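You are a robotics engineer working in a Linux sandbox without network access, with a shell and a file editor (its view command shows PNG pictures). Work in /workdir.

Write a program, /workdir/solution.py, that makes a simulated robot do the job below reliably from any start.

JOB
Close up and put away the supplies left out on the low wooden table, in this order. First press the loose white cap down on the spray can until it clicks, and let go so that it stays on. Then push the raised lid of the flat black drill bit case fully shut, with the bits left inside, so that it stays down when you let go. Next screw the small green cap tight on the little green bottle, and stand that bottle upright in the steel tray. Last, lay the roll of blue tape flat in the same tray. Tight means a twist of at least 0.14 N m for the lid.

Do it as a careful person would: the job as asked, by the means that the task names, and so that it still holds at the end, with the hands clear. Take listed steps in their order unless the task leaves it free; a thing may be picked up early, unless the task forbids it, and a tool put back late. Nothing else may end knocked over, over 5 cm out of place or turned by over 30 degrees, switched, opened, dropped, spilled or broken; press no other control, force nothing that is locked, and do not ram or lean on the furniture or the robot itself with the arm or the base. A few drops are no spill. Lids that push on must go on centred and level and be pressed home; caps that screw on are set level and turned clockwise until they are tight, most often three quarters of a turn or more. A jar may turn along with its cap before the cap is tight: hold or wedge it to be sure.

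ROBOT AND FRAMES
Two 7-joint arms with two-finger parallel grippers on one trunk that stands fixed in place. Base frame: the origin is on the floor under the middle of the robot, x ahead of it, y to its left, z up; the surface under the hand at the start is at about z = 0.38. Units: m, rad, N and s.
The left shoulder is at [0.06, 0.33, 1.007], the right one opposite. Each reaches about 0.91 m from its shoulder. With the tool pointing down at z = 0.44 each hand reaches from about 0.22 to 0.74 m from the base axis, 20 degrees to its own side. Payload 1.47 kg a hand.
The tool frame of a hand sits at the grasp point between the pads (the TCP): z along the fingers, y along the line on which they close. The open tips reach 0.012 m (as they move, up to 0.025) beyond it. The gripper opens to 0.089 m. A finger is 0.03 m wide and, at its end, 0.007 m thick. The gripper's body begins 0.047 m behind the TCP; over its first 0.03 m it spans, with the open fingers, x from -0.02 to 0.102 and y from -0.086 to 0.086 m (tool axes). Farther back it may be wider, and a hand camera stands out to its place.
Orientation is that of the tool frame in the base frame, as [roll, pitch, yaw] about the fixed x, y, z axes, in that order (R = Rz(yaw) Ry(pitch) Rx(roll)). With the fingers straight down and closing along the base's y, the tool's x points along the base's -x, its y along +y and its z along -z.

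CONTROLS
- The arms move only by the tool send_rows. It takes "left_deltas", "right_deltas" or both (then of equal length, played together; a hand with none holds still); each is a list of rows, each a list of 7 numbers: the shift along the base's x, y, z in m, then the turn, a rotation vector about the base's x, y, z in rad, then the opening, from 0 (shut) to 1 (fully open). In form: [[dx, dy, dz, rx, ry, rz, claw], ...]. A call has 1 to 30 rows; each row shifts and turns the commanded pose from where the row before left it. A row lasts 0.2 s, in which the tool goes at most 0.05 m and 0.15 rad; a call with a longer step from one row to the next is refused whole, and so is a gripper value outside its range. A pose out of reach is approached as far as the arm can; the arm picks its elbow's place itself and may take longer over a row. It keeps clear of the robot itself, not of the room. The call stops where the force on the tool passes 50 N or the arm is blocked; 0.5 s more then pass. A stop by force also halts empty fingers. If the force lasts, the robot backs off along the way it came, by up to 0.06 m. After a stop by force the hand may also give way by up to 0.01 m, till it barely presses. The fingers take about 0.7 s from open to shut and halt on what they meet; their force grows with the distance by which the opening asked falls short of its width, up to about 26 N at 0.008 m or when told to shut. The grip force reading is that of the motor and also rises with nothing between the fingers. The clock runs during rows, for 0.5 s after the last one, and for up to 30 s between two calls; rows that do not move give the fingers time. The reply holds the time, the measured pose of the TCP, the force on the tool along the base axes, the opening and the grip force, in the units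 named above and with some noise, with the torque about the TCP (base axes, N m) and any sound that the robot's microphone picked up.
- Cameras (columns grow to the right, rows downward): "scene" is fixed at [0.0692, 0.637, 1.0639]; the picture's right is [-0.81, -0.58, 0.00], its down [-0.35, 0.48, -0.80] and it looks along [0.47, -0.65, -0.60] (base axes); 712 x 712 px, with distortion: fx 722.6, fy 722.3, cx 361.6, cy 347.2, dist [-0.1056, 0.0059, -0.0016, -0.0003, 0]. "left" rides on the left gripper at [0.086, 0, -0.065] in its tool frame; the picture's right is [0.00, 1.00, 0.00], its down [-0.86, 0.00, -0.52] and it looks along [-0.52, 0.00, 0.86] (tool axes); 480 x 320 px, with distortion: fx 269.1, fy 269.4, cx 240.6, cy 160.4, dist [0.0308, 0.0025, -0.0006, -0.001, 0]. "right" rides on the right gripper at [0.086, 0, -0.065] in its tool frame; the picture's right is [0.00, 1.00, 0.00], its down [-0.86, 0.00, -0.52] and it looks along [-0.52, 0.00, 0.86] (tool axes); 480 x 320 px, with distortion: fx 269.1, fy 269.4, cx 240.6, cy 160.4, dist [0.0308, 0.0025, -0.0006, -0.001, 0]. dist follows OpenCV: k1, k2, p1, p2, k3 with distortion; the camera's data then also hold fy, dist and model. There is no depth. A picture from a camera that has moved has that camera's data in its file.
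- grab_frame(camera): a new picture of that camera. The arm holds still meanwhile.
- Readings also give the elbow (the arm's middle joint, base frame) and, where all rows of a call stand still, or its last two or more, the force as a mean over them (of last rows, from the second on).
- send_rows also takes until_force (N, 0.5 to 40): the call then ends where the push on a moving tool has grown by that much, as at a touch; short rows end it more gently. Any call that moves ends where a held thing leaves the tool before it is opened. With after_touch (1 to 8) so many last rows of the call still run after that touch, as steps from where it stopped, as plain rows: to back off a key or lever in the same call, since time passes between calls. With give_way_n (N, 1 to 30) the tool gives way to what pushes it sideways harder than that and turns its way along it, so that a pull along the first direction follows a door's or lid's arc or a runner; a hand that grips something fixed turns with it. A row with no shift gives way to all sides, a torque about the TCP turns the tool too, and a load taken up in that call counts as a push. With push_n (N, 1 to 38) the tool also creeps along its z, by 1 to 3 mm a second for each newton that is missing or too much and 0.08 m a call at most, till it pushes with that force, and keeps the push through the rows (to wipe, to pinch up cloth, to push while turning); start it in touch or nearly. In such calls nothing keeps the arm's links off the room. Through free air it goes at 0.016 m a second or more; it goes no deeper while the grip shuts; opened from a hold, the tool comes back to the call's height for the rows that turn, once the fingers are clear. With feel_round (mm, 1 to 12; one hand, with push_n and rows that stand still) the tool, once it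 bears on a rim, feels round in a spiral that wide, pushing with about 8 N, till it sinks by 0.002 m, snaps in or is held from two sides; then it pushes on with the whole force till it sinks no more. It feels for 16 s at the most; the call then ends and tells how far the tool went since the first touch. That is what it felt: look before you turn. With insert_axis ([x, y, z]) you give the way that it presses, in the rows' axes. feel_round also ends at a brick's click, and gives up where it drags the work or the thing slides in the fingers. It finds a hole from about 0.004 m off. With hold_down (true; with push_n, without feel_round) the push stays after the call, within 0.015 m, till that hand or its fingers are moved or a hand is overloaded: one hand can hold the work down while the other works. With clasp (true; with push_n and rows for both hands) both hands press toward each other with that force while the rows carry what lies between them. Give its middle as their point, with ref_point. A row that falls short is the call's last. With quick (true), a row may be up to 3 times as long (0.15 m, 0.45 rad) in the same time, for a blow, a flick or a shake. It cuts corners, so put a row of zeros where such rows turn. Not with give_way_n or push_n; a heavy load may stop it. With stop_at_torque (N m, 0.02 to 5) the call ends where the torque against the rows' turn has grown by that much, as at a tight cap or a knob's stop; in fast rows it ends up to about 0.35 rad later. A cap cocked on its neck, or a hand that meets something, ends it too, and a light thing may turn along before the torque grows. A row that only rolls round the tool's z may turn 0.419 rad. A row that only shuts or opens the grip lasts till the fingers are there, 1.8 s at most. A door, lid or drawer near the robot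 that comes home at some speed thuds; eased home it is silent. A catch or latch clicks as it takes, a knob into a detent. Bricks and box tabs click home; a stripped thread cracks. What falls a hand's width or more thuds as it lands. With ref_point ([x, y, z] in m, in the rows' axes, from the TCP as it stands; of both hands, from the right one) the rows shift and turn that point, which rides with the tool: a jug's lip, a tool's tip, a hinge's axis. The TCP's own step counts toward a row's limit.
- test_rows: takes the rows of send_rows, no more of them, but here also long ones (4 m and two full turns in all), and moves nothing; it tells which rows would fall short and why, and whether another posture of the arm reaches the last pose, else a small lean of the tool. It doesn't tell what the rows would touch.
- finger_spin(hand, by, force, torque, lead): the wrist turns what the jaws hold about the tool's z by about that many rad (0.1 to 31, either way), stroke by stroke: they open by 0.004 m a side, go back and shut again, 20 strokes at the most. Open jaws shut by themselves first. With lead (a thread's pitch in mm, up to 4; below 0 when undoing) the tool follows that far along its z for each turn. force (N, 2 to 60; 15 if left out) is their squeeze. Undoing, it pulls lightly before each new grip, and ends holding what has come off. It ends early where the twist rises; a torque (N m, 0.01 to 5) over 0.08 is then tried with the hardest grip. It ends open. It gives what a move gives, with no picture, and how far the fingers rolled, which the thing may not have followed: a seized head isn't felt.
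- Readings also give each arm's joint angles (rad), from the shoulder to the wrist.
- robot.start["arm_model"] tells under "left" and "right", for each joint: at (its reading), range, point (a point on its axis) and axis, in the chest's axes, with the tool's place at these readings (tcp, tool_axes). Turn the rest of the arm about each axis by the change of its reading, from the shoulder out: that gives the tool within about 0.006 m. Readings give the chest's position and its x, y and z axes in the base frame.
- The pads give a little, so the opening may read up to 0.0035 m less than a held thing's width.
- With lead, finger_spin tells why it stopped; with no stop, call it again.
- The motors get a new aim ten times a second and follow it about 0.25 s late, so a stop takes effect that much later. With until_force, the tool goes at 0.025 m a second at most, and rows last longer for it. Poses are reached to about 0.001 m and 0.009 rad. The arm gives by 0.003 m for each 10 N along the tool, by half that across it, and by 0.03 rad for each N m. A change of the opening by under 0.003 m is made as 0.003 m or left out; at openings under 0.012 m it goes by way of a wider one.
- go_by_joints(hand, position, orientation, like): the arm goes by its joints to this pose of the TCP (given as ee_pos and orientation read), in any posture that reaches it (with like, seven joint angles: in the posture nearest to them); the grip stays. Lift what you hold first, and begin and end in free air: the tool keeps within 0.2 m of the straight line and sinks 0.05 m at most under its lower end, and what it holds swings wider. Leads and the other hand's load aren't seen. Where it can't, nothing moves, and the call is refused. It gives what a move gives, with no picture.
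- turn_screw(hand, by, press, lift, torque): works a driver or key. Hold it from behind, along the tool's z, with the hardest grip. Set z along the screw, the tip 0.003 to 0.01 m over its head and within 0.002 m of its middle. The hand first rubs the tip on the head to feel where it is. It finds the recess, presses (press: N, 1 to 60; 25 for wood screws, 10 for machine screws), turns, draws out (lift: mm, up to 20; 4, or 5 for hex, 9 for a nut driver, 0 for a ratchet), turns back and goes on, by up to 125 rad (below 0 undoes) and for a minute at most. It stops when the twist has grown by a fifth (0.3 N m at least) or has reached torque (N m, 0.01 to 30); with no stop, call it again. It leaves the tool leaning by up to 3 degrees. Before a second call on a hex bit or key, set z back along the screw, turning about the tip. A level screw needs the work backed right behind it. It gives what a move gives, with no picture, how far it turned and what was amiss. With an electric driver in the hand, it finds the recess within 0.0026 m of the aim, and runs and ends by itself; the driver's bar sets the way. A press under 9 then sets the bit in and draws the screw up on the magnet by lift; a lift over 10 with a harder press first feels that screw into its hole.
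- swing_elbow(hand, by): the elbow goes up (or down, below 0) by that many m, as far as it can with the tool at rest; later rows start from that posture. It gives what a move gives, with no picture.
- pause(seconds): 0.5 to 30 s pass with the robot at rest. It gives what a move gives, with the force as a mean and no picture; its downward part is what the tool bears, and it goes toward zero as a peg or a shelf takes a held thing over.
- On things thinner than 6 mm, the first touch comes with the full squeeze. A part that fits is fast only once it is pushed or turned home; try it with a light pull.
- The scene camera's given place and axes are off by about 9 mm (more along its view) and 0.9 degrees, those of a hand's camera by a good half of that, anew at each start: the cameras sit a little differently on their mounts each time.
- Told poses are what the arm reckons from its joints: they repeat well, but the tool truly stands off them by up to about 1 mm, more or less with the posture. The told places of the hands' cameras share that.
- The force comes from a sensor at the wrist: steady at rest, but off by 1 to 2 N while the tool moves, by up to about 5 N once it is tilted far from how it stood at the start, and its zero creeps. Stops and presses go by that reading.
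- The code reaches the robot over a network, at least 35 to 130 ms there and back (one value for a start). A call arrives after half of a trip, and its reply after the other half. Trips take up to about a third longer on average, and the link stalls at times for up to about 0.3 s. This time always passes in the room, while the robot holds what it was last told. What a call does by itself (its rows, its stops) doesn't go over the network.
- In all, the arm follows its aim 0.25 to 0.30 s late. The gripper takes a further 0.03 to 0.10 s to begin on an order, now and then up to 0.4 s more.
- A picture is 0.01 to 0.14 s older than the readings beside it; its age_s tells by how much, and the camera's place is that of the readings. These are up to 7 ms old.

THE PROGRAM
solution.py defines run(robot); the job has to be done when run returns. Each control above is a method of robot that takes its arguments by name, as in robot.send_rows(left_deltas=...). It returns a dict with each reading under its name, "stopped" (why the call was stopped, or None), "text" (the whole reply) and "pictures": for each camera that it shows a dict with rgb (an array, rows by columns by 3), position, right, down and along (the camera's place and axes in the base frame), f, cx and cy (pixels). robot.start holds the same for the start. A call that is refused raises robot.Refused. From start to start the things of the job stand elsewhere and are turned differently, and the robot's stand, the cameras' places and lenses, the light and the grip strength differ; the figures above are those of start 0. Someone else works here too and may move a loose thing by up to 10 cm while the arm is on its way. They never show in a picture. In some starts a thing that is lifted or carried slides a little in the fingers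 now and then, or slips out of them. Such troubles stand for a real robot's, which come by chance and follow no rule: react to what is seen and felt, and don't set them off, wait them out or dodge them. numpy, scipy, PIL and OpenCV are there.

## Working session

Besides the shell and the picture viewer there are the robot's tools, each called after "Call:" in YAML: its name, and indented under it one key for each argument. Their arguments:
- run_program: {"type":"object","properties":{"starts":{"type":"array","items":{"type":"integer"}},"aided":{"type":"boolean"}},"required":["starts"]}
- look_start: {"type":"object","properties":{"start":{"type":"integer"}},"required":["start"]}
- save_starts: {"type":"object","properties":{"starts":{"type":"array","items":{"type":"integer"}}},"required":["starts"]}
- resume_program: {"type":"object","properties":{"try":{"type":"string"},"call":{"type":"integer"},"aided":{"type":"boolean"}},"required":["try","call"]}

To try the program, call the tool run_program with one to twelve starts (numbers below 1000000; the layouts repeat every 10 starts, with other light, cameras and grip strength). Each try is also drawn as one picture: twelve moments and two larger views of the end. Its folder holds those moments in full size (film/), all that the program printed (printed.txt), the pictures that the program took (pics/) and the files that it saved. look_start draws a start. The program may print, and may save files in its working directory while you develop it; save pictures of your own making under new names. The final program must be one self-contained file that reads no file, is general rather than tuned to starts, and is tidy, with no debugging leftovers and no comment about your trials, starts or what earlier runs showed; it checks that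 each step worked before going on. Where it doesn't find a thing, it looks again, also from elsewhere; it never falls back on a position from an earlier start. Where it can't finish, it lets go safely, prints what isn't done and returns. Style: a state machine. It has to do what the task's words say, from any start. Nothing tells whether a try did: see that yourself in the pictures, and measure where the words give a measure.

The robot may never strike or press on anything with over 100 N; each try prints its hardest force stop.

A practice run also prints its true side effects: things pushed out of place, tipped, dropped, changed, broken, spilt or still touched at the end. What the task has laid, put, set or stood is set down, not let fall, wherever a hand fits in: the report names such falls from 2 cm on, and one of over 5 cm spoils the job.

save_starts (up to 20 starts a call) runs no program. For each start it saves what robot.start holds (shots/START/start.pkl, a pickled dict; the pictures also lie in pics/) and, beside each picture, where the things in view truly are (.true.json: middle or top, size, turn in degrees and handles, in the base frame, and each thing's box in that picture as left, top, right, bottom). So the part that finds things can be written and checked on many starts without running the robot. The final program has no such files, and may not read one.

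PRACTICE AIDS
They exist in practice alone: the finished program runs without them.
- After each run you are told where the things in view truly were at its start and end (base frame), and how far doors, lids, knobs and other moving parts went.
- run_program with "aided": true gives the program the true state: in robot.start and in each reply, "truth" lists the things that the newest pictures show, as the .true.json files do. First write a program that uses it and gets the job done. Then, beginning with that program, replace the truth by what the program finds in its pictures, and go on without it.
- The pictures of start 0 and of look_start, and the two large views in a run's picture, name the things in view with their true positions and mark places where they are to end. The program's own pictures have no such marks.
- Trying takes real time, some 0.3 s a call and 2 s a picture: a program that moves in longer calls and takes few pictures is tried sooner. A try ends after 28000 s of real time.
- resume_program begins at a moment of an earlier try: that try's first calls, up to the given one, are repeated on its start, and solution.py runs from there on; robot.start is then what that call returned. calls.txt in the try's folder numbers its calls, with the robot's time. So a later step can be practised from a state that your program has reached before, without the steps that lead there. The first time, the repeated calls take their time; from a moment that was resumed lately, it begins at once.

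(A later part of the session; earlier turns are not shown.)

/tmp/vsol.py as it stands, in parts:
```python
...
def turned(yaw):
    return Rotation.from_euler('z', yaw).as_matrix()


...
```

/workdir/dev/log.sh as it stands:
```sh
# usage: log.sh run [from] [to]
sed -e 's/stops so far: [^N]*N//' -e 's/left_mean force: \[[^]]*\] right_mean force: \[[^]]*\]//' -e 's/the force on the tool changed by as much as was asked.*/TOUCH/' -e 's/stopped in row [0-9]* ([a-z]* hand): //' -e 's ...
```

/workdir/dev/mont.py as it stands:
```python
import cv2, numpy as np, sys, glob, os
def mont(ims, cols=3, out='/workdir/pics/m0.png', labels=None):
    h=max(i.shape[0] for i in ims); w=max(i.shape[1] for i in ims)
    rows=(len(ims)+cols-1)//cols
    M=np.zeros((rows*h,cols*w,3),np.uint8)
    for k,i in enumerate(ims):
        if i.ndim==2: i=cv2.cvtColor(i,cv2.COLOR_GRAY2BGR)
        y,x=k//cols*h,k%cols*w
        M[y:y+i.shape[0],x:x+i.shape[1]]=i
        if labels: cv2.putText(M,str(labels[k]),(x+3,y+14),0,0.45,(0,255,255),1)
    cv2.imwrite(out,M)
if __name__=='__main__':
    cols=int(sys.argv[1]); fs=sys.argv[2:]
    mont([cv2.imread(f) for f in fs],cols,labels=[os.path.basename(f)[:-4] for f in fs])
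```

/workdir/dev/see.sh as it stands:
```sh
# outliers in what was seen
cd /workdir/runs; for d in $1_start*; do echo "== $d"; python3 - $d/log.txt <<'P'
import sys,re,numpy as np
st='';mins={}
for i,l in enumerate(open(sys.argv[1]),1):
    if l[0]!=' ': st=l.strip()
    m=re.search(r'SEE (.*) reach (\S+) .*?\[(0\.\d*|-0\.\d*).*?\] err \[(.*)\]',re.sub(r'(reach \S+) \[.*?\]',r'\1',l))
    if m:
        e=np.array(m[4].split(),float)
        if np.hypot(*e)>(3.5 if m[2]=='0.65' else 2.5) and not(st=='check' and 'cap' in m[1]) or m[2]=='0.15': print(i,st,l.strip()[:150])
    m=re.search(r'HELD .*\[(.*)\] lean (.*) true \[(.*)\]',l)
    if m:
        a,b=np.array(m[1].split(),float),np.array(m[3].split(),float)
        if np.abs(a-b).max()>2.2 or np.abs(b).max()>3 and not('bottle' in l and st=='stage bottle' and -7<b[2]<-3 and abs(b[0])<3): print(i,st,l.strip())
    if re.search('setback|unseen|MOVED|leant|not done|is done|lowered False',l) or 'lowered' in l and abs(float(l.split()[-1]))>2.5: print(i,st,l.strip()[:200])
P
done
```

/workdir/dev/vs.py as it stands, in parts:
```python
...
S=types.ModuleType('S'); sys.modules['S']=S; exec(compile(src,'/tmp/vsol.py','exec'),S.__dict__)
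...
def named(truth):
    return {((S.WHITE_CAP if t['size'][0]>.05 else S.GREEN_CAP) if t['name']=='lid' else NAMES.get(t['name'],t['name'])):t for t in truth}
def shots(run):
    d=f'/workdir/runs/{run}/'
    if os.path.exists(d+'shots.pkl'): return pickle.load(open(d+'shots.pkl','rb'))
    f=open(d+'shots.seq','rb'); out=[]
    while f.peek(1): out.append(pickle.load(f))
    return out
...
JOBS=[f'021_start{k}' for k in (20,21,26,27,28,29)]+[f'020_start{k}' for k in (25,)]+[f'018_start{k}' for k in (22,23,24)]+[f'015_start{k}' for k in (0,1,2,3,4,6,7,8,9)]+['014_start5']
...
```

Call:
run_program:
  starts: [30,31,33,34,35,36]
  aided: true

```text
start 30: the program ran to its end; ended at 683 s after 394 calls; force stops 0; side effects: none; picture: runs/024_start30/film.png
truly, at the start (base frame, m): spray can middle [0.383, -0.396, 0.469], turned 67.0 degrees; drill bit case lid middle [0.545, 0.01, 0.428], turned to 100.0 degrees (shut 0.0, open 120.0); empty oil bottle middle [0.7, 0.169, 0.444], turned -156.0 degrees; bolt dish top [0.311, 0.009, 0.384], turned -5.0 degrees; insulating tape middle [0.409, 0.137, 0.389], turned -175.0 degrees; lid middle [0.28, -0.17, 0.406], turned -90.0 degrees; lid middle [0.57, 0.25, 0.388], turned -90.0 degrees; job sheet middle [0.556, 0.135, 0.381], its own corners [[0.511, 0.214, 0.38], [0.466, 0.119, 0.381], [0.6, 0.057, 0.38], [0.645, 0.152, 0.38]], 100% lying open; box bolt middle [0.324, 0.049, 0.39], turned -40.0 degrees; drill bit middle [0.496, 0.02, 0.387], turned -90.0 degrees; drill bit middle [0.51, 0.015, 0.387], turned -90.0 degrees; drill bit case middle [0.51, 0.01, 0.39], turned -90.0 degrees; drill bit middle [0.524, 0.01, 0.387], turned -90.0 degrees; parts tray middle [0.311, 0.009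, 0.392], turned -5.0 degrees
truly, at the end (base frame, m): spray can middle [0.382, -0.396, 0.469], turned 67.0 degrees; drill bit case lid middle [0.51, 0.009, 0.403], turned to -0.0 degrees (shut 0.0, open 120.0); empty oil bottle middle [0.48, -0.096, 0.444], turned 179.0 degrees; bolt dish top [0.311, 0.009, 0.384], turned -5.0 degrees; insulating tape middle [0.409, 0.137, 0.389], turned -175.0 degrees; lid middle [0.382, -0.396, 0.553], turned 73.0 degrees; seat lock hook middle [0.35, 0.64, 0.724], slid to -0.0 (shut 0.0, open 0.012); lid middle [0.57, 0.25, 0.388], turned -90.0 degrees
truly, parts that move: drill bit case lid turns from 0 (shut) to 120 (open) degrees: 100 at the start, -0 to 100 on the way, -0 at the end; seat lock hook slides from 0 (shut) to 12 (open) mm: -0 at the start, -0 to -0 on the way, -0 at the end

start 31: the program ran to its end; ended at 651 s after 402 calls; force stops 0; side effects: none; picture: runs/024_start31/film.png
truly, at the start (base frame, m): spray can middle [0.518, -0.203, 0.469], turned -45.0 degrees; drill bit case lid middle [0.545, 0.01, 0.428], turned to 100.0 degrees (shut 0.0, open 120.0); empty oil bottle middle [0.678, -0.028, 0.444], turned 129.0 degrees; bolt dish top [0.311, -0.003, 0.384], turned 83.0 degrees; insulating tape middle [0.43, 0.12, 0.389], turned -90.0 degrees; lid middle [0.28, -0.17, 0.406], turned -90.0 degrees; drill bit case middle [0.51, 0.01, 0.39], turned -90.0 degrees; drill bit middle [0.524, 0.01, 0.387], turned -90.0 degrees; parts tray middle [0.311, -0.003, 0.392], turned 83.0 degrees; drill bit middle [0.51, 0.015, 0.387], turned -90.0 degrees; box bolt middle [0.265, -0.038, 0.39], turned 48.0 degrees; drill bit middle [0.496, 0.02, 0.387], turned -90.0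 degrees; box bolt middle [0.271, 0.011, 0.39], turned 48.0 degrees; lid middle [0.57, 0.25, 0.388], turned -90.0 degrees; job sheet middle [0.556, 0.135, 0.381], its own corners [[0.511, 0.214, 0.38], [0.466, 0.119, 0.381], [0.6, 0.057, 0.38], [0.645, 0.152, 0.38]], 100% lying open
truly, at the end (base frame, m): spray can middle [0.518, -0.203, 0.469], turned -45.0 degrees; drill bit case lid middle [0.511, 0.008, 0.403], turned to -0.0 degrees (shut 0.0, open 120.0); empty oil bottle middle [0.578, 0.014, 0.444], turned 126.0 degrees; bolt dish top [0.311, -0.003, 0.384], turned 83.0 degrees; insulating tape middle [0.43, 0.12, 0.389], turned -90.0 degrees; seat lock hook middle [0.35, 0.64, 0.724], slid to -0.0 (shut 0.0, open 0.012); lid middle [0.518, -0.203, 0.553], turned 6.0 degrees; fuel cap middle [0.35, 0.788, 0.714], turned -90.0 degrees
truly, parts that move: drill bit case lid turns from 0 (shut) to 120 (open) degrees: 100 at the start, -0 to 100 on the way, -0 at the end; seat lock hook slides from 0 (shut) to 12 (open) mm: -0 at the start, -0 to -0 on the way, -0 at the end

start 33: the program ran to its end; ended at 492 s after 338 calls; force stops 0; side effects: none; picture: runs/024_start33/film.png
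truly, at the start (base frame, m): spray can middle [0.337, -0.251, 0.469], turned 43.0 degrees; drill bit case lid middle [0.545, 0.11, 0.428], turned to 100.0 degrees (shut 0.0, open 120.0); empty oil bottle middle [0.709, 0.258, 0.444], turned 143.0 degrees; bolt dish top [0.417, -0.084, 0.384], turned -74.0 degrees; insulating tape middle [0.43, 0.22, 0.389], turned -90.0 degrees; job sheet middle [0.556, 0.235, 0.381], its own corners [[0.511, 0.314, 0.38], [0.466, 0.219, 0.381], [0.601, 0.157, 0.38], [0.645, 0.252, 0.38]], 100% lying open; drill bit middle [0.496, 0.12, 0.387], turned -90.0 degrees; lid middle [0.57, 0.35, 0.388], turned -90.0 degrees; drill bit middle [0.51, 0.115, 0.387], turned -90.0 degrees; box bolt middle [0.459, -0.082, 0.39], turned -109.0 degrees; drill bit middle [0.524, 0.11, 0.387], turned -90.0 degrees; drill bit case middle [0.51, 0.11, 0.39], turned -90.0 degrees; box bolt middle [0.445, -0.034, 0.39], turned -109.0 degrees; parts tray middle [0.417, -0.084, 0.392], turned -74.0 degrees; lid middle [0.28, -0.07, 0.406], turned -90.0 degrees
truly, at the end (base frame, m): spray can middle [0.335, -0.251, 0.469], turned 43.0 degrees; drill bit case lid middle [0.51, 0.11, 0.403], turned to -0.0 degrees (shut 0.0, open 120.0); empty oil bottle middle [0.396, -0.045, 0.448], turned 142.0 degrees; bolt dish top [0.417, -0.084, 0.384], turned -74.0 degrees; insulating tape middle [0.427, -0.117, 0.393], turned -58.0 degrees; lid middle [0.335, -0.251, 0.553], turned -85.0 degrees; lid middle [0.396, -0.045, 0.508], turned 33.0 degrees; seat lock hook middle [0.35, 0.74, 0.724], slid to -0.0 (shut 0.0, open 0.012); parts tray middle [0.417, -0.084, 0.392], turned -74.0 degrees; box bolt middle [0.459, -0.082, 0.39], turned -109.0 degrees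; box bolt middle [0.445, -0.034, 0.39], turned -109.0 degrees
truly, parts that move: drill bit case lid turns from 0 (shut) to 120 (open) degrees: 100 at the start, -0 to 100 on the way, -0 at the end; seat lock hook slides from 0 (shut) to 12 (open) mm: -0 at the start, -0 to -0 on the way, -0 at the end

start 34: the program ran to its end; ended at 633 s after 393 calls; force stops 0; side effects: none; picture: runs/024_start34/film.png
truly, at the start (base frame, m): spray can middle [0.568, -0.135, 0.469], turned -37.0 degrees; drill bit case lid middle [0.545, 0.06, 0.428], turned to 100.0 degrees (shut 0.0, open 120.0); empty oil bottle middle [0.656, 0.106, 0.444], turned -82.0 degrees; bolt dish top [0.346, 0.022, 0.384], turned -79.0 degrees; insulating tape middle [0.43, 0.17, 0.389], turned -90.0 degrees; lid middle [0.28, -0.12, 0.406], turned -90.0 degrees; box bolt middle [0.388, 0.021, 0.39], turned -114.0 degrees; parts tray middle [0.346, 0.022, 0.392], turned -79.0 degrees; lid middle [0.57, 0.3, 0.388], turned -90.0 degrees; box bolt middle [0.379, 0.07, 0.39], turned -114.0 degrees; drill bit case middle [0.51, 0.06, 0.39], turned -90.0 degrees; drill bit middle [0.524, 0.06, 0.387], turned -90.0 degrees; drill bit middle [0.51, 0.065, 0.387], turned -90.0 degrees; drill bit middle [0.496, 0.07, 0.387], turned -90.0 degrees; job sheet middle [0.556, 0.185, 0.381], its own corners [[0.511, 0.264, 0.38], [0.466, 0.169, 0.381], [0.601, 0.107, 0.38], [0.645, 0.202, 0.38]], 100% lying open
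truly, at the end (base frame, m): spray can middle [0.567, -0.134, 0.469], turned -37.0 degrees; drill bit case lid middle [0.511, 0.062, 0.403], turned to -0.0 degrees (shut 0.0, open 120.0); empty oil bottle middle [0.461, -0.056, 0.444], turned -83.0 degrees; bolt dish top [0.346, 0.022, 0.384], turned -79.0 degrees; insulating tape middle [0.43, 0.17, 0.389], turned -90.0 degrees; lid middle [0.567, -0.134, 0.553], turned -29.0 degrees; lid middle [0.57, 0.3, 0.388], turned -90.0 degrees
truly, parts that move: drill bit case lid turns from 0 (shut) to 120 (open) degrees: 100 at the start, -0 to 100 on the way, -0 at the end

start 35: the program ran to its end; ended at 658 s after 391 calls; force stops 0; side effects: none; picture: runs/024_start35/film.png
truly, at the start (base frame, m): spray can middle [0.597, -0.023, 0.469], turned -78.0 degrees; drill bit case lid middle [0.545, 0.06, 0.428], turned to 100.0 degrees (shut 0.0, open 120.0); empty oil bottle middle [0.656, 0.16, 0.444], turned 107.0 degrees; bolt dish top [0.356, 0.036, 0.384], turned 92.0 degrees; insulating tape middle [0.43, 0.17, 0.389], turned -90.0 degrees; lid middle [0.28, -0.12, 0.406], turned -90.0 degrees; lid middle [0.57, 0.3, 0.388], turned -90.0 degrees; box bolt middle [0.317, -0.006, 0.39], turned 57.0 degrees; parts tray middle [0.356, 0.036, 0.392], turned 92.0 degrees; drill bit case middle [0.51, 0.06, 0.39], turned -90.0 degrees; drill bit middle [0.524, 0.06, 0.387], turned -90.0 degrees; drill bit middle [0.51, 0.065, 0.387], turned -90.0 degrees; drill bit middle [0.496, 0.07, 0.387], turned -90.0 degrees; box bolt middle [0.314, 0.044, 0.39], turned 57.0 degrees; job sheet middle [0.556, 0.185, 0.381], its own corners [[0.511, 0.264, 0.38], [0.466, 0.169, 0.381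], [0.601, 0.107, 0.38], [0.645, 0.202, 0.38]], 100% lying open; seat lock hook middle [0.35, 0.69, 0.724], slid to -0.0 (shut 0.0, open 0.012)
truly, at the end (base frame, m): spray can middle [0.598, -0.023, 0.469], turned -77.0 degrees; drill bit case lid middle [0.511, 0.058, 0.403], turned to -0.0 degrees (shut 0.0, open 120.0); empty oil bottle middle [0.5, 0.158, 0.445], turned 116.0 degrees; bolt dish top [0.356, 0.036, 0.384], turned 92.0 degrees; insulating tape middle [0.43, 0.17, 0.389], turned -90.0 degrees; seat lock hook middle [0.35, 0.69, 0.724], slid to -0.0 (shut 0.0, open 0.012); lid middle [0.598, -0.023, 0.553], turned 23.0 degrees; lid middle [0.57, 0.3, 0.388], turned -90.0 degrees
truly, parts that move: drill bit case lid turns from 0 (shut) to 120 (open) degrees: 100 at the start, -0 to 100 on the way, -0 at the end; seat lock hook slides from 0 (shut) to 12 (open) mm: -0 at the start, -0 to -0 on the way, -0 at the end

start 36: the program ran to its end; ended at 393 s after 287 calls; force stops 0; side effects: none; picture: runs/024_start36/film.png
truly, at the start (base frame, m): spray can middle [0.498, -0.139, 0.469], turned 89.0 degrees; drill bit case lid middle [0.545, 0.01, 0.428], turned to 100.0 degrees (shut 0.0, open 120.0); empty oil bottle middle [0.685, 0.08, 0.444], turned 95.0 degrees; bolt dish top [0.29, -0.02, 0.384], turned -91.0 degrees; insulating tape middle [0.419, 0.006, 0.389], turned -74.0 degrees; lid middle [0.28, -0.17, 0.406], turned -90.0 degrees; lid middle [0.57, 0.25, 0.388], turned -90.0 degrees; drill bit case middle [0.51, 0.01, 0.39], turned -90.0 degrees; drill bit middle [0.524, 0.01, 0.387], turned -90.0 degrees; job sheet middle [0.556, 0.135, 0.381], its own corners [[0.511, 0.214, 0.38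], [0.466, 0.119, 0.381], [0.6, 0.057, 0.38], [0.645, 0.152, 0.38]], 100% lying open; box bolt middle [0.331, -0.03, 0.39], turned -126.0 degrees; drill bit middle [0.51, 0.015, 0.387], turned -90.0 degrees; drill bit middle [0.496, 0.02, 0.387], turned -90.0 degrees
truly, at the end (base frame, m): spray can middle [0.498, -0.14, 0.469], turned 89.0 degrees; drill bit case lid middle [0.511, 0.008, 0.403], turned to -0.0 degrees (shut 0.0, open 120.0); empty oil bottle middle [0.28, 0.022, 0.448], turned 90.0 degrees; bolt dish top [0.29, -0.02, 0.384], turned -91.0 degrees; insulating tape middle [0.285, -0.05, 0.393], turned -20.0 degrees; lid middle [0.498, -0.14, 0.553], turned -89.0 degrees; lid middle [0.28, 0.022, 0.508], turned 19.0 degrees
truly, parts that move: drill bit case lid turns from 0 (shut) to 120 (open) degrees: 100 at the start, -0 to 100 on the way, -0 at the end
```

```bash
cd /workdir/dev; sh see.sh 024
```

```text
== 024_start30
85 fit white cap HELD white cap 0.27 [0.1 0.4 0.4] lean 0.01 true [-0.3 -1.4  2.7] tilt 0
138 stage bottle setback: the bottle slipped from the fingers
180 survey SEE white cap reach 0.65 [0.4116 0.1292 0.38  ]   [0.41] err [ 29.6 525.2]
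231 hold bottle SEE bottle reach 0.008 [ 0.4831 -0.0943  0.38  ]   [0.64 1.   0.46] err [3.1 1.7]
235 hold bottle setback: the holding hand does not get to the bottle
284 survey SEE white cap reach 0.65 [0.4113 0.1358 0.38  ]   [0.43] err [ 29.3 531.8]
298 hold bottle SEE bottle reach 0.008 [ 0.4834 -0.0939  0.38  ]   [0.67 1.   0.47] err [3.4 2.1]
302 hold bottle setback: the holding hand does not get to the bottle
354 survey SEE white cap reach 0.65 [0.4114 0.1248 0.38  ]   [0.34] err [ 29.4 520.8]
367 hold bottle SEE bottle reach 0.008 [ 0.4836 -0.094   0.38  ]   [0.63 1.   0.45] err [3.6 2. ]
371 hold bottle setback: the holding hand does not get to the bottle
417 survey SEE white cap reach 0.65 [0.4116 0.1291 0.38  ]   [0.41] err [ 29.6 525.1]
430 hold bottle SEE bottle reach 0.008 [ 0.4836 -0.0941  0.38  ]   [0.65 1.   0.47] err [3.6 1.9]
434 hold bottle setback: the holding hand does not get to the bottle
480 survey SEE white cap reach 0.65 [0.4113 0.1353 0.38  ]   [0.43] err [ 29.3 531.3]
493 hold bottle SEE bottle reach 0.008 [ 0.4832 -0.0939  0.38  ]   [0.63 1.   0.44] err [3.2 2.1]
497 hold bottle setback: the holding hand does not get to the bottle
509 not done: the green cap is not tight on the bottle not done: the green cap is not tight on the bottle
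510 not done: the bottle does not stand in the tray not done: the bottle does not stand in the tray
511 not done: the tape does not lie in the tray not done: the tape does not lie in the tray
== 024_start31
76 fit white cap HELD white cap 0.47 [ 1.6 -1.  -3.2] lean 0.06 true [ 1.1 -1.1 -0.2] tilt 0
82 fit white cap HELD white cap 0.42 [-0.6  0.3 -1. ] lean 0.01 true [-3.6 -0.5  3.1] tilt 4
86 fit white cap lowered True height -2.9
98 fit white cap setback: the white cap did not stay on the can
140 survey SEE white cap reach 0.65 [0.431 0.115 0.38 ]   [0.4] err [-83. 313.]
182 press white cap setback: the spray can does not stay put
223 survey SEE white cap reach 0.65 [0.4322 0.1211 0.38  ]   [0.4] err [-81.8 319.1]
294 stage bottle HELD bottle 0.68 [ 3.4  0.  -1.3] lean -0.01 true [ 3.9 -0.9 -2.4] tilt 0
318 hold bottle SEE bottle reach 0.008 [0.5713 0.0146 0.38  ]  closed [0.37 0.77 0.99] err [-6.7  0.6]
319 hold bottle setback: the holding hand does not get to the bottle
369 survey SEE white cap reach 0.65 [0.4326 0.1131 0.38  ]   [0.35] err [-85.4 316.1]
381 hold bottle SEE bottle reach 0.008 [0.5807 0.0145 0.38  ]   [0.66 1.   0.66] err [2.7 0.5]
384 hold bottle SEE bottle reach 0.008 [0.5714 0.014  0.38  ]   [0.4  0.99 0.99] err [-6.6  0. ]
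385 hold bottle setback: the holding hand does not get to the bottle
435 survey SEE white cap reach 0.65 [0.4318 0.1151 0.38  ]   [0.4] err [-86.2 318.1]
450 hold bottle SEE bottle reach 0.008 [0.5708 0.0156 0.38  ]   [0.4  0.99 0.98] err [-7.2  1.6]
451 hold bottle setback: the holding hand does not get to the bottle
498 survey SEE white cap reach 0.65 [0.432  0.1203 0.38  ]   [0.41] err [-86.  323.3]
513 hold bottle SEE bottle reach 0.008 [0.5715 0.0148 0.38  ]   [0.39 0.99 0.97] err [-6.5  0.8]
514 hold bottle setback: the holding hand does not get to the bottle
527 not done: the green cap is not tight on the bottle not done: the green cap is not tight on the bottle
528 not done: the bottle does not stand in the tray not done: the bottle does not stand in the tray
529 not done: the tape does not lie in the tray not done: the tape does not lie in the tray
== 024_start33
135 stage bottle HELD bottle 0.72 [ 5.7  0.1 -7.6] lean -0.03 true [ 2.3  0.2 -7.1] tilt 2
164 hold bottle SEE bottle reach 0.008 [0.4411 0.0914 0.38  ]   [0.68 1.   0.57] err [4.1 2.4]
196 fetch green cap HELD green cap 0.66 [ 1.   1.3 -0.5] lean 0.01 true [-1.4  0.   0.9] tilt 0
202 seat green cap HELD green cap 0.54 [ 0.1 -0.2 -0.3] lean 0.03 true [-2.2 -0.7  1.3] tilt 0
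206 seat green cap HELD green cap 0.46 [ 0.1 -0.4 -0.3] lean 0.04 true [-2.3 -1.3  1.3] tilt 0
212 seat green cap lowered True height 9.6
339 stow tape HELD tape 0.30 [ -1.4  -0.  -15.7] lean -0.02 true [ -0.3   1.8 -19.6] tilt 6
342 stow tape setback: the tape slipped from the fingers
385 survey SEE green cap reach 0.65 [ 0.4139 -0.0333  0.384 ]   [0.16] err [17.9 11.7]
386 survey SEE white cap reach 0.65 [0.4281 0.2083 0.38  ]   [0.38] err [ 93.1 459.3]
469 the job is done the job is done
== 024_start34
73 fetch white cap HELD white cap 0.48 [-2.2  0.5  1.4] lean -0.01 true [-0.2  0.5 -1.2] tilt 0
79 fit white cap HELD white cap 0.43 [ 0.4  0.3 -2.4] lean 0.01 true [ 1.2 -0.5 -3.3] tilt 0
165 hold bottle setback: the bottle cannot be held where it stands
209 survey SEE white cap reach 0.65 [0.8002 0.2342 0.38  ]   [0.3] err [233.2 368.2]
222 hold bottle SEE bottle reach 0.008 [ 0.466  -0.0554  0.38  ]   [0.64 1.   0.59] err [5.  0.6]
225 hold bottle SEE bottle reach 0.008 [ 0.4575 -0.0573  0.38  ]   [0.35 0.98 0.85] err [-3.5 -1.3]
226 hold bottle setback: the holding hand does not get to the bottle
273 survey SEE white cap reach 0.65 [ 0.3714 -0.0191  0.384 ]   [0.29] err [-195.6  114.9]
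287 hold bottle SEE bottle reach 0.008 [ 0.466  -0.0553  0.38  ]   [0.64 1.   0.57] err [5.  0.7]
291 hold bottle setback: the holding hand does not get to the bottle
341 survey SEE white cap reach 0.65 [0.7993 0.2335 0.38  ]   [0.28] err [232.3 367.5]
354 hold bottle SEE bottle reach 0.008 [ 0.4657 -0.0554  0.38  ]   [0.65 1.   0.58] err [4.7 0.6]
358 hold bottle setback: the holding hand does not get to the bottle
408 survey SEE white cap reach 0.65 [0.4308 0.1626 0.38  ]   [0.3] err [-136.2  296.6]
422 hold bottle SEE bottle reach 0.008 [ 0.466  -0.0552  0.38  ]   [0.66 1.   0.55] err [5.  0.8]
426 hold bottle setback: the holding hand does not get to the bottle
473 survey SEE white cap reach 0.65 [0.443  0.1562 0.38  ]   [0.31] err [-124.   290.2]
487 hold bottle SEE bottle reach 0.008 [ 0.466  -0.0551  0.38  ]   [0.66 1.   0.56] err [5.  0.9]
491 hold bottle setback: the holding hand does not get to the bottle
503 not done: the green cap is not tight on the bottle not done: the green cap is not tight on the bottle
504 not done: the bottle does not stand in the tray not done: the bottle does not stand in the tray
505 not done: the tape does not lie in the tray not done: the tape does not lie in the tray
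== 024_start35
59 fetch white cap SEE white cap reach 0.012 [ 0.2781 -0.1218  0.38  ]   [0.54] err [-1.9 -1.8]
76 fit white cap HELD white cap 0.44 [ 2.5 -0.9 -1.1] lean 0.02 true [-0.8 -0.9  1.8] tilt 3
81 fit white cap HELD white cap 0.29 [-2.8 -0.3  1.6] lean 0.01 true [-3.9  0.9  4.2] tilt 3
167 hold bottle SEE bottle reach 0.008 [0.5058 0.1571 0.38  ]   [0.71 1.   0.74] err [ 5.8 -0.9]
170 hold bottle SEE bottle reach 0.008 [0.4959 0.1568 0.38  ]  closed [0.37 0.8  0.99] err [-4.1 -1.2]
171 hold bottle setback: the holding hand does not get to the bottle
222 survey SEE white cap reach 0.65 [0.4302 0.1621 0.38  ]   [0.36] err [-167.8  185.1]
231 hold bottle SEE bottle reach 0.012 [0.504  0.1561 0.38  ]   [0.76 1.   0.52] err [ 4.  -1.9]
234 hold bottle SEE bottle reach 0.008 [0.5046 0.1575 0.38  ]   [0.71 1.   0.71] err [ 4.6 -0.5]
237 hold bottle SEE bottle reach 0.008 [0.4957 0.1577 0.38  ]  closed [0.37 0.78 0.99] err [-4.3 -0.3]
238 hold bottle setback: the holding hand does not get to the bottle
284 survey SEE white cap reach 0.65 [0.4301 0.1659 0.38  ]   [0.39] err [-167.9  188.9]
293 hold bottle SEE bottle reach 0.012 [0.4966 0.1592 0.38  ]   [0.77 1.   0.48] err [-3.4  1.2]
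296 hold bottle SEE bottle reach 0.008 [0.5056 0.1576 0.38  ]   [0.69 1.   0.78] err [ 5.6 -0.4]
297 hold bottle setback: the holding hand does not get to the bottle
346 survey SEE white cap reach 0.65 [0.4307 0.1579 0.38  ]   [0.3] err [-167.3  180.9]
358 hold bottle SEE bottle reach 0.008 [0.5044 0.1576 0.38  ]   [0.72 1.   0.77] err [ 4.4 -0.4]
361 hold bottle SEE bottle reach 0.008 [0.4961 0.1574 0.38  ]  closed [0.38 0.81 0.99] err [-3.9 -0.6]
362 hold bottle setback: the holding hand does not get to the bottle
413 survey SEE white cap reach 0.65 [0.4298 0.1621 0.38  ]   [0.36] err [-168.2  185.1]
425 hold bottle SEE bottle reach 0.008 [0.5041 0.1572 0.38  ]   [0.73 1.   0.69] err [ 4.1 -0.8]
428 hold bottle SEE bottle reach 0.008 [0.4954 0.1597 0.38  ]  closed [0.35 0.96 0.99] err [-4.6  1.7]
429 hold bottle setback: the holding hand does not get to the bottle
475 survey SEE white cap reach 0.65 [0.4299 0.1653 0.38  ]   [0.38] err [-168.1  188.3]
487 hold bottle SEE bottle reach 0.008 [0.5058 0.1574 0.38  ]   [0.69 1.   0.84] err [ 5.8 -0.6]
490 hold bottle SEE bottle reach 0.008 [0.4959 0.157  0.38  ]  closed [0.39 0.84 0.99] err [-4.1 -1. ]
491 hold bottle setback: the holding hand does not get to the bottle
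503 not done: the green cap is not tight on the bottle not done: the green cap is not tight on the bottle
504 not done: the bottle does not stand in the tray not done: the bottle does not stand in the tray
505 not done: the tape does not lie in the tray not done: the tape does not lie in the tray
== 024_start36
167 hold bottle SEE bottle reach 0.008 [0.4449 0.0908 0.38  ]   [0.71 1.   0.56] err [4.9 0.8]
170 hold bottle SEE bottle reach 0.008 [0.4453 0.09   0.38  ]   [0.37 0.99 0.94] err [5.3 0. ]
407 the job is done the job is done
```

```bash
cd /workdir/dev; cat > v13.py <<'E'
"""true slides between looks"""
from vs import *
runs=sys.argv[1:] or JOBS+['023_start2']+[f'024_start{k}' for k in (30,31,33,34,35,36)]
for run in runs:
    out=[];prev=None
    for k,s in enumerate(shots(run)):
        n=s.get('load')
        if not n: prev=None; continue
        T=named(s['truth'] or [])
        if n not in T: continue
        p,A=s['pose']; yaw=np.arctan2(-A[0,1],A[1,1]); o=(np.array(T[n]['centre'])-p)@A
        if prev is not None:
            d=1000*(A@(o-prev))@S.turned(yaw)
            if np.abs(d).max()>2: out.append(f'{k} {n} {d.round(1)} t{T[n]["tilt"]}')
        prev=o
    if out: print(run,' | '.join(out))
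E
python3 v13.py 2>&1 | head -30; sh log.sh 024_start30 124 140; sh log.sh 024_start33 330 345
```

```text
021_start20 38 tape [ 2.1 -0.5 -0.1] t0
021_start28 10 white cap [-1.9  3.1  0.4] t0 | 23 green cap [1.8 0.  5.6] t0 | 34 tape [ 0.1  0.7 -3.9] t0
020_start25 27 bottle [-0.   0.1 -4. ] t0 | 33 green cap [1.1 0.2 3.4] t0 | 42 tape [2.5 0.8 0. ] t0
015_start1 10 white cap [ 0.6 -2.1 -0.5] t0
015_start4 10 white cap [-7.2  0.6  6.8] t0
015_start6 10 white cap [-4.1  0.   4.5] t2 | 43 green cap [1.1 2.7 0.1] t0
023_start2 22 green cap [0.  0.4 2.9] t0
024_start31 40 bottle [ 2.2  0.1 -0.9] t0
024_start33 20 bottle [-1.7 -0.  -5.5] t0
124 l 150.2 [0.5111,0.01,0.6401] yaw 0.00 tilt 0.00 F [0.3,-0.5,0.7] Tz 0.0 o 0.0888 q [0.4,0.9,0.2,1.8,-0.4,0.5,-2.3]
125 l 153.0 [0.6971,0.1679,0.6401] yaw -0.00 tilt 0.15 F [-0.2,-0.4,0.5] Tz 0.0 o 0.0888 q [0.1,1.1,0.2,1.4,-0.4,0.5,-2.6]
126 l 154.8 [0.6976,0.1691,0.5809] yaw -0.00 tilt 0.15 F [0.0,-0.6,0.5] Tz 0.01 o 0.0888 q [0.1,1.2,0.2,1.3,-0.5,0.5,-2.6]
127 look 15
128 SEE bottle reach 0.012 [0.701  0.1689 0.38  ]   [0.74 1.   0.46] err [ 1.  -0.1]
129 l 157.2 [0.7008,0.1703,0.5465] yaw -0.00 tilt 0.15 F [-0.2,-0.5,0.6] Tz 0.01 o 0.0456 q [0.1,1.4,0.2,1.2,-0.5,0.5,-2.6]
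130 look 16
131 SEE bottle reach 0.008 [0.7013 0.169  0.38  ]   [0.75 1.   0.47] err [ 1.3 -0. ]
132 l 159.7 [0.7006,0.1705,0.5107] yaw -0.00 tilt 0.15 F [0.1,-0.5,0.5] Tz 0.0 o 0.0456 q [0.1,1.5,0.2,1.1,-0.5,0.5,-2.6]
133 look 17
134 SEE bottle reach 0.008 [0.7013 0.1689 0.38  ]   [0.71 1.   0.41] err [ 1.3 -0.1]
135 l 160.8 [0.6996,0.1694,0.5106] yaw -0.00 tilt 0.15 F [0.0,-0.3,0.4] Tz 0.0 o 0.0456 q [0.1,1.5,0.2,1.1,-0.5,0.5,-2.6]
136 l 162.1 [0.7017,0.1691,0.5144] yaw 0.00 tilt 0.15 F [-0.2,-0.4,4.8] Tz 0.01 o 0.024 q [0.1,1.5,0.2,1.1,-0.5,0.5,-2.6]
137 l 163.5 [0.6994,0.1697,0.5358] yaw -0.00 tilt 0.15 F [0.1,-0.6,0.4] Tz 0.01 o 0.0 q [0.1,1.4,0.2,1.2,-0.4,0.5,-2.6] the held thing left the tool; the commanded pose is now the measured one
138 setback: the bottle slipped from the fingers
139 recover
140 l 164.8 [0.6993,0.1696,0.5357] yaw -0.00 tilt 0.15 F [0.1,-0.5,0.5] Tz 0.01 o 0.012 q [0.1,1.4,0.2,1.2,-0.4,0.5,-2.6]
330 SEE tape reach 0.008 [0.4309 0.221  0.38  ]   [0.8] err [0.9 1. ]
331 r 320.3 [0.4276,0.2155,0.4078] yaw 0.89 tilt 0.45 F [0.2,-0.5,-0.2] Tz 0.04 o 0.086 q [0.9,1.9,0.1,0.8,-0.8,0.1,-2.4]
332 look 41
333 SEE tape reach 0.008 [0.4306 0.2203 0.38  ]   [0.75] err [0.6 0.3]
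334 r 321.4 [0.4262,0.2147,0.4075] yaw 0.89 tilt 0.45 F [0.2,-0.5,-0.4] Tz 0.04 o 0.086 q [0.9,1.9,0.1,0.8,-0.8,0.1,-2.4]
335 r 323.1 [0.427,0.2151,0.4075] yaw 0.89 tilt 0.45 F [-0.1,-0.1,-0.6] Tz 0.02 o 0.0616 q [0.9,1.9,0.1,0.8,-0.8,0.1,-2.4]
336 r 324.1 [0.4268,0.2143,0.4319] yaw 0.89 tilt 0.45 F [0.4,-0.7,-0.8] Tz 0.07 o 0.0589 q [0.9,1.7,-0.0,1.0,-0.7,-0.0,-2.4]
337 look 42
338 truth tape [0.429,0.22,0.394] tilt 6
339 HELD tape 0.30 [ -1.4  -0.  -15.7] lean -0.02 true [ -0.3   1.8 -19.6] tilt 6
340 try tray right cost 10.49 [ 0.4267 -0.1222  0.4276 -4.8     0.45  ]
341 r 327.1 [0.4279,0.2163,0.4396] yaw 0.89 tilt 0.46 F [0.3,0.0,0.1] Tz 0.04 o 0.0 q [0.9,1.7,-0.0,1.0,-0.7,-0.0,-2.4] the held thing left the tool; the commanded pose is now the measured one
342 setback: the tape slipped from the fingers
343 recover
344 l 327.9 [0.39,0.3602,0.7799] yaw 0.64 tilt 0.00 F [-0.3,0.0,0.2] Tz 0.01 o 0.0888 q [-0.5,-0.1,0.4,2.7,0.0,0.4,-2.6]
345 r 328.7 [0.4281,0.216,0.4395] yaw 0.89 tilt 0.45 F [0.2,-0.2,-0.6] Tz 0.03 o 0.012 q [0.9,1.7,-0.0,1.0,-0.7,-0.0,-2.4]
```

```bash
cd /workdir/dev; sh log.sh 024_start31 66 100; sh log.sh 024_start31 142 182 | grep -v "^[0-9]* [lr] "; sh log.sh 024_start34 126 166 | grep -v "^[0-9]* [lr] "
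```

```text
66 r 81.8 [0.28,-0.1719,0.4175] yaw -2.70 tilt 0.45 F [-0.2,-0.1,0.6] Tz 0.0 o 0.0888 q [0.4,1.3,0.1,2.0,-0.3,0.3,0.3]
67 r 83.3 [0.2801,-0.1717,0.4184] yaw -2.70 tilt 0.45 F [-0.5,-0.4,4.1] Tz 0.03 o 0.0588 q [0.4,1.3,0.1,2.0,-0.3,0.3,0.3]
68 r 84.3 [0.2789,-0.1725,0.4425] yaw -2.70 tilt 0.45 F [-0.3,0.1,-0.1] Tz -0.01 o 0.0588 q [0.4,1.3,0.1,2.1,-0.3,0.3,0.3]
69 look 9
70 HELD white cap 0.50 [-0.3  1.3  0.7] lean -0.01 true [-0.4 -0.3 -0. ] tilt 0
71 fit white cap
72 try spray can right cost 0.85 [ 0.517  -0.2049  0.5643 -0.9     0.45  ]
73 r 88.3 [0.2791,-0.1718,0.6223] yaw -2.70 tilt 0.45 F [-0.4,0.0,0.1] Tz 0.01 o 0.0584 q [0.3,0.6,0.2,2.5,-0.2,0.5,0.3]
74 r 92.1 [0.5166,-0.2053,0.624] yaw -0.90 tilt 0.45 F [-0.6,0.6,0.3] Tz 0.03 o 0.0584 q [0.4,0.8,-0.0,2.1,-1.3,0.4,-0.7]
75 look 10
76 HELD white cap 0.47 [ 1.6 -1.  -3.2] lean 0.06 true [ 1.1 -1.1 -0.2] tilt 0
77 SEE spray can reach 0.012 [ 0.5179 -0.2017  0.38  ]   [0.58 1.   0.52] err [-0.1  1.3]
78 r 93.2 [0.5165,-0.2015,0.6076] yaw -0.90 tilt 0.51 F [-0.2,-0.5,0.2] Tz 0.04 o 0.058 q [0.5,0.8,-0.1,2.1,-1.3,0.4,-0.6]
79 r 94.0 [0.5141,-0.1978,0.6068] yaw -0.90 tilt 0.51 F [-0.5,0.1,0.3] Tz 0.04 o 0.058 q [0.5,0.8,-0.1,2.1,-1.3,0.5,-0.6]
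80 look 11
81 truth white cap [0.514,-0.198,0.595] tilt 4
82 HELD white cap 0.42 [-0.6  0.3 -1. ] lean 0.01 true [-3.6 -0.5  3.1] tilt 4
83 SEE spray can reach 0.008 [ 0.5171 -0.2016  0.38  ]   [0.58 1.   0.89] err [-0.9  1.4]
84 r 95.0 [0.5136,-0.1991,0.6081] yaw -0.90 tilt 0.51 F [-0.5,-0.2,0.4] Tz 0.05 o 0.058 q [0.5,0.8,-0.1,2.1,-1.3,0.4,-0.6]
85 r 97.8 [0.5144,-0.1992,0.5654] yaw -0.90 tilt 0.51 F [0.2,-1.2,1.8] Tz 0.06 o 0.0648 q [0.5,1.0,-0.1,2.0,-1.4,0.4,-0.5] TOUCH
86 lowered True height -2.9
87 r 98.6 [0.5145,-0.1988,0.5653] yaw -0.90 tilt 0.51 F [0.0,-1.8,5.4] Tz 0.06 o 0.0648 q [0.5,1.0,-0.1,2.0,-1.4,0.4,-0.5]
88 r 99.4 [0.5148,-0.1991,0.5651] yaw -0.90 tilt 0.51 F [-0.5,-2.0,9.6] Tz 0.08 o 0.0648 q [0.5,1.0,-0.1,2.0,-1.4,0.4,-0.5]
89 r 100.2 [0.5153,-0.1994,0.5647] yaw -0.90 tilt 0.51 F [-2.2,-2.3,14.3] Tz 0.1 o 0.0648 q [0.5,1.0,-0.1,2.0,-1.4,0.4,-0.5]
90 r 101.0 [0.5157,-0.1994,0.5645] yaw -0.90 tilt 0.51 F [-2.8,-3.2,18.7] Tz 0.12 o 0.0648 q [0.5,1.0,-0.1,2.0,-1.4,0.4,-0.5]
91 r 101.8 [0.5163,-0.1994,0.5644] yaw -0.90 tilt 0.51 F [-3.6,-3.3,21.1] Tz 0.09 o 0.0648 q [0.5,1.0,-0.1,2.0,-1.4,0.4,-0.5]
92 r 102.8 [0.5146,-0.1984,0.5653] yaw -0.90 tilt 0.51 F [0.0,-0.8,2.2] Tz 0.09 o 0.0648 q [0.5,1.0,-0.1,2.0,-1.4,0.4,-0.5]
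93 r 103.7 [0.5136,-0.1984,0.5642] yaw -0.90 tilt 0.51 F [-0.7,-0.2,0.3] Tz 0.07 o 0.0888 q [0.5,1.0,-0.1,2.0,-1.4,0.4,-0.5]
94 r 104.9 [0.5136,-0.199,0.6339] yaw -0.90 tilt 0.51 F [-0.4,0.0,0.4] Tz 0.05 o 0.0888 q [0.4,0.7,-0.1,2.1,-1.3,0.5,-0.6]
95 look 12
96 SEE spray can reach 0.012 [ 0.5144 -0.1993  0.38  ]  closed [ 0.31 -1.45  0.96] err [-3.6  3.7]
97 SEE spray can reach 0.15 [ 0.5144 -0.1993  0.38  ]  closed [ 0.31 -1.45  0.96] err [-3.6  3.7]
98 setback: the white cap did not stay on the can
99 recover
100 l 106.1 [0.3899,0.4001,0.7803] yaw 0.76 tilt 0.00 F [0.1,0.1,-0.2] Tz 0.01 o 0.0888 q [-0.6,-0.0,0.4,2.7,0.0,0.5,-2.6]
142 try spray can right cost 0.41 [ 0.5157 -0.2007  0.6023  0.      0.    ]
143 try spray can right cost 0.46 [ 0.5157 -0.2007  0.6023 -0.45    0.    ]
145 look 19
146 SEE spray can reach 0.012 [ 0.5159 -0.1984  0.38  ]  closed [ 0.33 -3.45  0.97] err [-2.1  4.6]
147 SEE spray can reach 0.15 [ 0.5159 -0.1984  0.38  ]  closed [ 0.33 -3.52  0.97] err [-2.1  4.6]
149 look 20
150 SEE spray can reach 0.012 [ 0.5144 -0.1984  0.38  ]  closed [ 0.4  -0.86  0.99] err [-3.6  4.6]
151 SEE spray can reach 0.15 [ 0.5144 -0.1984  0.38  ]  closed [ 0.4  -0.86  0.99] err [-3.6  4.6]
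152 try spray can right cost 0.39 [ 0.5144 -0.1984  0.6023  0.      0.    ]
153 try spray can right cost 0.41 [ 0.5144 -0.1984  0.6023 -0.45    0.    ]
155 look 21
156 SEE spray can reach 0.012 [ 0.5155 -0.2     0.38  ]  closed [ 0.32 -4.95  0.95] err [-2.5  3. ]
157 SEE spray can reach 0.15 [ 0.5155 -0.2     0.38  ]  closed [ 0.32 -4.95  0.95] err [-2.5  3. ]
159 look 22
160 SEE spray can reach 0.012 [ 0.5142 -0.1988  0.38  ]  closed [ 0.4  -0.88  0.99] err [-3.8  4.2]
161 SEE spray can reach 0.15 [ 0.5142 -0.1988  0.38  ]  closed [ 0.4  -0.88  0.99] err [-3.8  4.2]
162 try spray can right cost 0.39 [ 0.5142 -0.1988  0.6023  0.      0.    ]
163 try spray can right cost 0.41 [ 0.5142 -0.1988  0.6023 -0.45    0.    ]
165 look 23
166 SEE spray can reach 0.012 [ 0.5153 -0.1989  0.38  ]  closed [ 0.33 -3.25  0.97] err [-2.7  4.1]
167 SEE spray can reach 0.15 [ 0.5153 -0.1989  0.38  ]  closed [ 0.33 -3.25  0.97] err [-2.7  4.1]
169 look 24
170 SEE spray can reach 0.012 [ 0.5145 -0.1986  0.38  ]  closed [ 0.41 -0.73  0.99] err [-3.5  4.4]
171 SEE spray can reach 0.15 [ 0.5145 -0.1986  0.38  ]  closed [ 0.41 -0.73  0.99] err [-3.5  4.4]
172 try spray can right cost 0.39 [ 0.5145 -0.1986  0.6023  0.      0.    ]
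173 try spray can right cost 0.41 [ 0.5145 -0.1986  0.6023 -0.45    0.    ]
175 look 25
176 SEE spray can reach 0.012 [ 0.5143 -0.1987  0.38  ]  closed [ 0.33 -2.86  0.97] err [-3.7  4.3]
177 SEE spray can reach 0.15 [ 0.5143 -0.1987  0.38  ]  closed [ 0.33 -2.86  0.97] err [-3.7  4.3]
179 look 26
180 SEE spray can reach 0.012 [ 0.5148 -0.1986  0.38  ]  closed [ 0.41 -0.8   0.99] err [-3.2  4.4]
181 SEE spray can reach 0.15 [ 0.5148 -0.1986  0.38  ]  closed [ 0.41 -0.8   0.99] err [-3.2  4.4]
182 setback: the spray can does not stay put
126 grasp right 0.45 cost 3.54 yaws 0.6 0.3 (np.float64(0.01),array([ 1.2, 1.4,-0.5, 2.1,-0.3,-0.6,-2. ]))
127 grasp right 0.6 cost 3.02 yaws 0.45 0.3 (np.float64(0.0),array([ 1.4, 1.6,-0.7, 2.1,-0.2,-0.8,-1.8]))
130 try bottle left cost 1.54 [0.6559 0.107  0.511  0.15   0.    ]
133 look 15
134 SEE bottle reach 0.012 [0.6551 0.107  0.38  ]   [0.69 1.   0.34] err [-0.9  1. ]
136 look 16
137 SEE bottle reach 0.008 [0.6556 0.1075 0.38  ]   [0.69 1.   0.31] err [-0.4  1.5]
139 look 17
140 SEE bottle reach 0.008 [0.656  0.1073 0.38  ]   [0.69 1.   0.37] err [-0.   1.3]
145 look 18
146 HELD bottle 0.66 [-1.1  0.5 -2.7] lean -0.01 true [-0.  -0.2 -4.3] tilt 1
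147 try place for the bottle left cost 0.88 [ 0.461  -0.0548  0.5137  0.15    0.    ]
151 look 19
152 HELD bottle 0.58 [ 0.1  0.2 -0.7] lean -0.01 true [ 0.3 -1.  -2.5] tilt 1
155 lowered True height 1.6
159 look 20
160 SEE bottle reach 0.012 [ 0.4608 -0.0541  0.38  ]   [0.58 1.   0.11] err [-0.2  1.9]
161 hold bottle
165 setback: the bottle cannot be held where it stands
166 recover
```

```bash
cd /workdir/dev; sh log.sh 024_start34 108 125 | grep -v "^[0-9]* [lr] "; sh log.sh 024_start34 159 166;  sh log.sh 024_start34 200 222 | grep -v "^[0-9]* [lr] "; grep -h "  hold \[" ../runs/024*/log.txt | cut -c1-120 | awk 'NR%3==0' | head -20
```

```text
117 look 14
118 SEE drill bit case reach 0.012 [0.5124 0.0619 0.38  ] yaw 0.00 closed [ 0.75  1.    0.67  0.19  0.11 -0.05 -0.07 -0.49] err [ 0.4 -0.1]
119 stage bottle
120 hold [ 0.4598 -0.0544  0.38    0.3036  0.96  ] cost 3.38 gap 0.066 rank 2
121 grasp left 0.0 cost 1.54 yaws 0.15 0.15 (np.float64(0.37),array([ 0.5, 1.3, 0.2, 1.5,-0.6, 0.4,-1.8]))
122 grasp left 0.15 cost 1.58 yaws 0.15 0.15 (np.float64(0.28),array([ 0.7, 1.2, 0.1, 1.6,-0.8, 0.3,-1.6]))
123 grasp left 0.3 cost 1.81 yaws 0.3 0.15 (np.float64(0.21),array([ 0.8, 1.2,-0.1, 1.6,-1. , 0.2,-1.2]))
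124 grasp left 0.45 cost 2.13 yaws 0.3 -0.15 (np.float64(0.04),array([ 1. , 1.3,-0.3, 1.6,-1.7, 0.1,-0.7]))
125 grasp left 0.6 cost 2.42 yaws 0.45 -0.15 (np.float64(0.22),array([ 0.9, 1.2,-0. , 1.6,-2.1, 0.4,-0.4]))
159 look 20
160 SEE bottle reach 0.012 [ 0.4608 -0.0541  0.38  ]   [0.58 1.   0.11] err [-0.2  1.9]
161 hold bottle
162 l 166.6 [0.462,-0.0541,0.6395] yaw 0.16 tilt 0.01 F [0.2,-0.2,0.1] Tz 0.01 o 0.0887 q [0.4,0.9,0.4,1.8,-0.6,0.5,-1.8]
163 l 169.8 [0.39,0.4011,0.7799] yaw 0.77 tilt 0.01 F [0.3,-0.1,-0.2] Tz 0.01 o 0.0887 q [-0.7,-0.0,0.5,2.7,0.1,0.4,-2.6]
164 r 170.9 [0.4187,-0.1773,0.7593] yaw -0.14 tilt 0.21 F [-0.2,0.6,-0.1] Tz 0.01 o 0.0887 q [-0.1,0.3,0.4,2.4,-0.0,0.7,-2.6]
165 setback: the bottle cannot be held where it stands
166 recover
200 look 26
203 SEE tray reach 0.65 [0.3457 0.0226 0.38  ] yaw 1.77  [0.56] err [-0.3  0.6]
204 SEE spray can reach 0.65 [ 0.5674 -0.1344  0.38  ]  closed [0.56 0.39 1.  ] err [ 0.4 -0.4]
205 SEE bottle reach 0.65 [ 0.4608 -0.0557  0.38  ]   [0.57 1.   0.61] err [-0.2  0.3]
206 SEE drill bit case reach 0.65 [0.5115 0.063  0.38  ] yaw 0.00 closed [0.72 1.   0.77 0.55 0.5  0.5  0.52 0.39] err [-0.5  1. ]
207 SEE tape reach 0.65 [0.4299 0.1708 0.38  ]   [0.77] err [-0.1  0.8]
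208 SEE green cap reach 0.65 [0.5701 0.3017 0.38  ]   [0.79] err [0.1 1.7]
209 SEE white cap reach 0.65 [0.8002 0.2342 0.38  ]   [0.3] err [233.2 368.2]
210 stage bottle
211 hold [ 0.4608 -0.0557  0.38    0.3001  0.96  ] cost 3.26 gap 0.064 rank 1
212 hold bottle
214 hold [ 0.4608 -0.0557  0.38    0.3001  0.96  ] cost 3.26 gap 0.064 rank 1
218 look 27
219 SEE bottle reach 0.012 [ 0.4628 -0.0558  0.38  ]   [0.74 1.   0.44] err [1.8 0.2]
221 look 28
222 SEE bottle reach 0.008 [ 0.466  -0.0554  0.38  ]   [0.64 1.   0.59] err [5.  0.6]
    hold [ 0.4799 -0.0957  0.38    0.209   0.96  ] cost 1.05 gap 0.058 rank 0
    hold [ 0.4789 -0.096   0.38    0.2094  0.96  ] cost 1.05 gap 0.057 rank 0
    hold [ 0.479  -0.096   0.38    0.2093  0.96  ] cost 1.05 gap 0.057 rank 0
    hold [ 0.5791  0.0161  0.38   -0.1619  0.87  ] cost 2.72 gap 0.039 rank 12
    hold [ 0.5784  0.0143  0.38   -0.0137  0.87  ] cost 2.31 gap 0.041 rank 1
    hold [ 0.5783  0.014   0.38   -0.1639  0.87  ] cost 2.73 gap 0.039 rank 3
    hold [0.4377 0.0891 0.38   0.3873 0.87  ] cost 1.15 gap 0.063 rank 1
    hold [ 0.4608 -0.0557  0.38    0.3001  0.96  ] cost 3.26 gap 0.064 rank 1
    hold [ 0.4608 -0.0553  0.38    0.3009  0.96  ] cost 3.30 gap 0.065 rank 1
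    hold [ 0.4606 -0.0556  0.38    0.3005  0.96  ] cost 3.26 gap 0.064 rank 1
    hold [0.5005 0.1586 0.38   0.087  0.87  ] cost 4.37 gap 0.040 rank 4
    hold [0.4993 0.1586 0.38   0.0885 0.87  ] cost 4.33 gap 0.040 rank 0
    hold [0.4994 0.1592 0.38   0.0889 0.87  ] cost 4.34 gap 0.040 rank 0
    hold [0.4991 0.1586 0.38   0.0887 0.87  ] cost 4.33 gap 0.040 rank 0
    hold [ 0.4423  0.0885  0.38   -0.0694  0.87  ] cost 2.89 gap 0.047 rank 0
```

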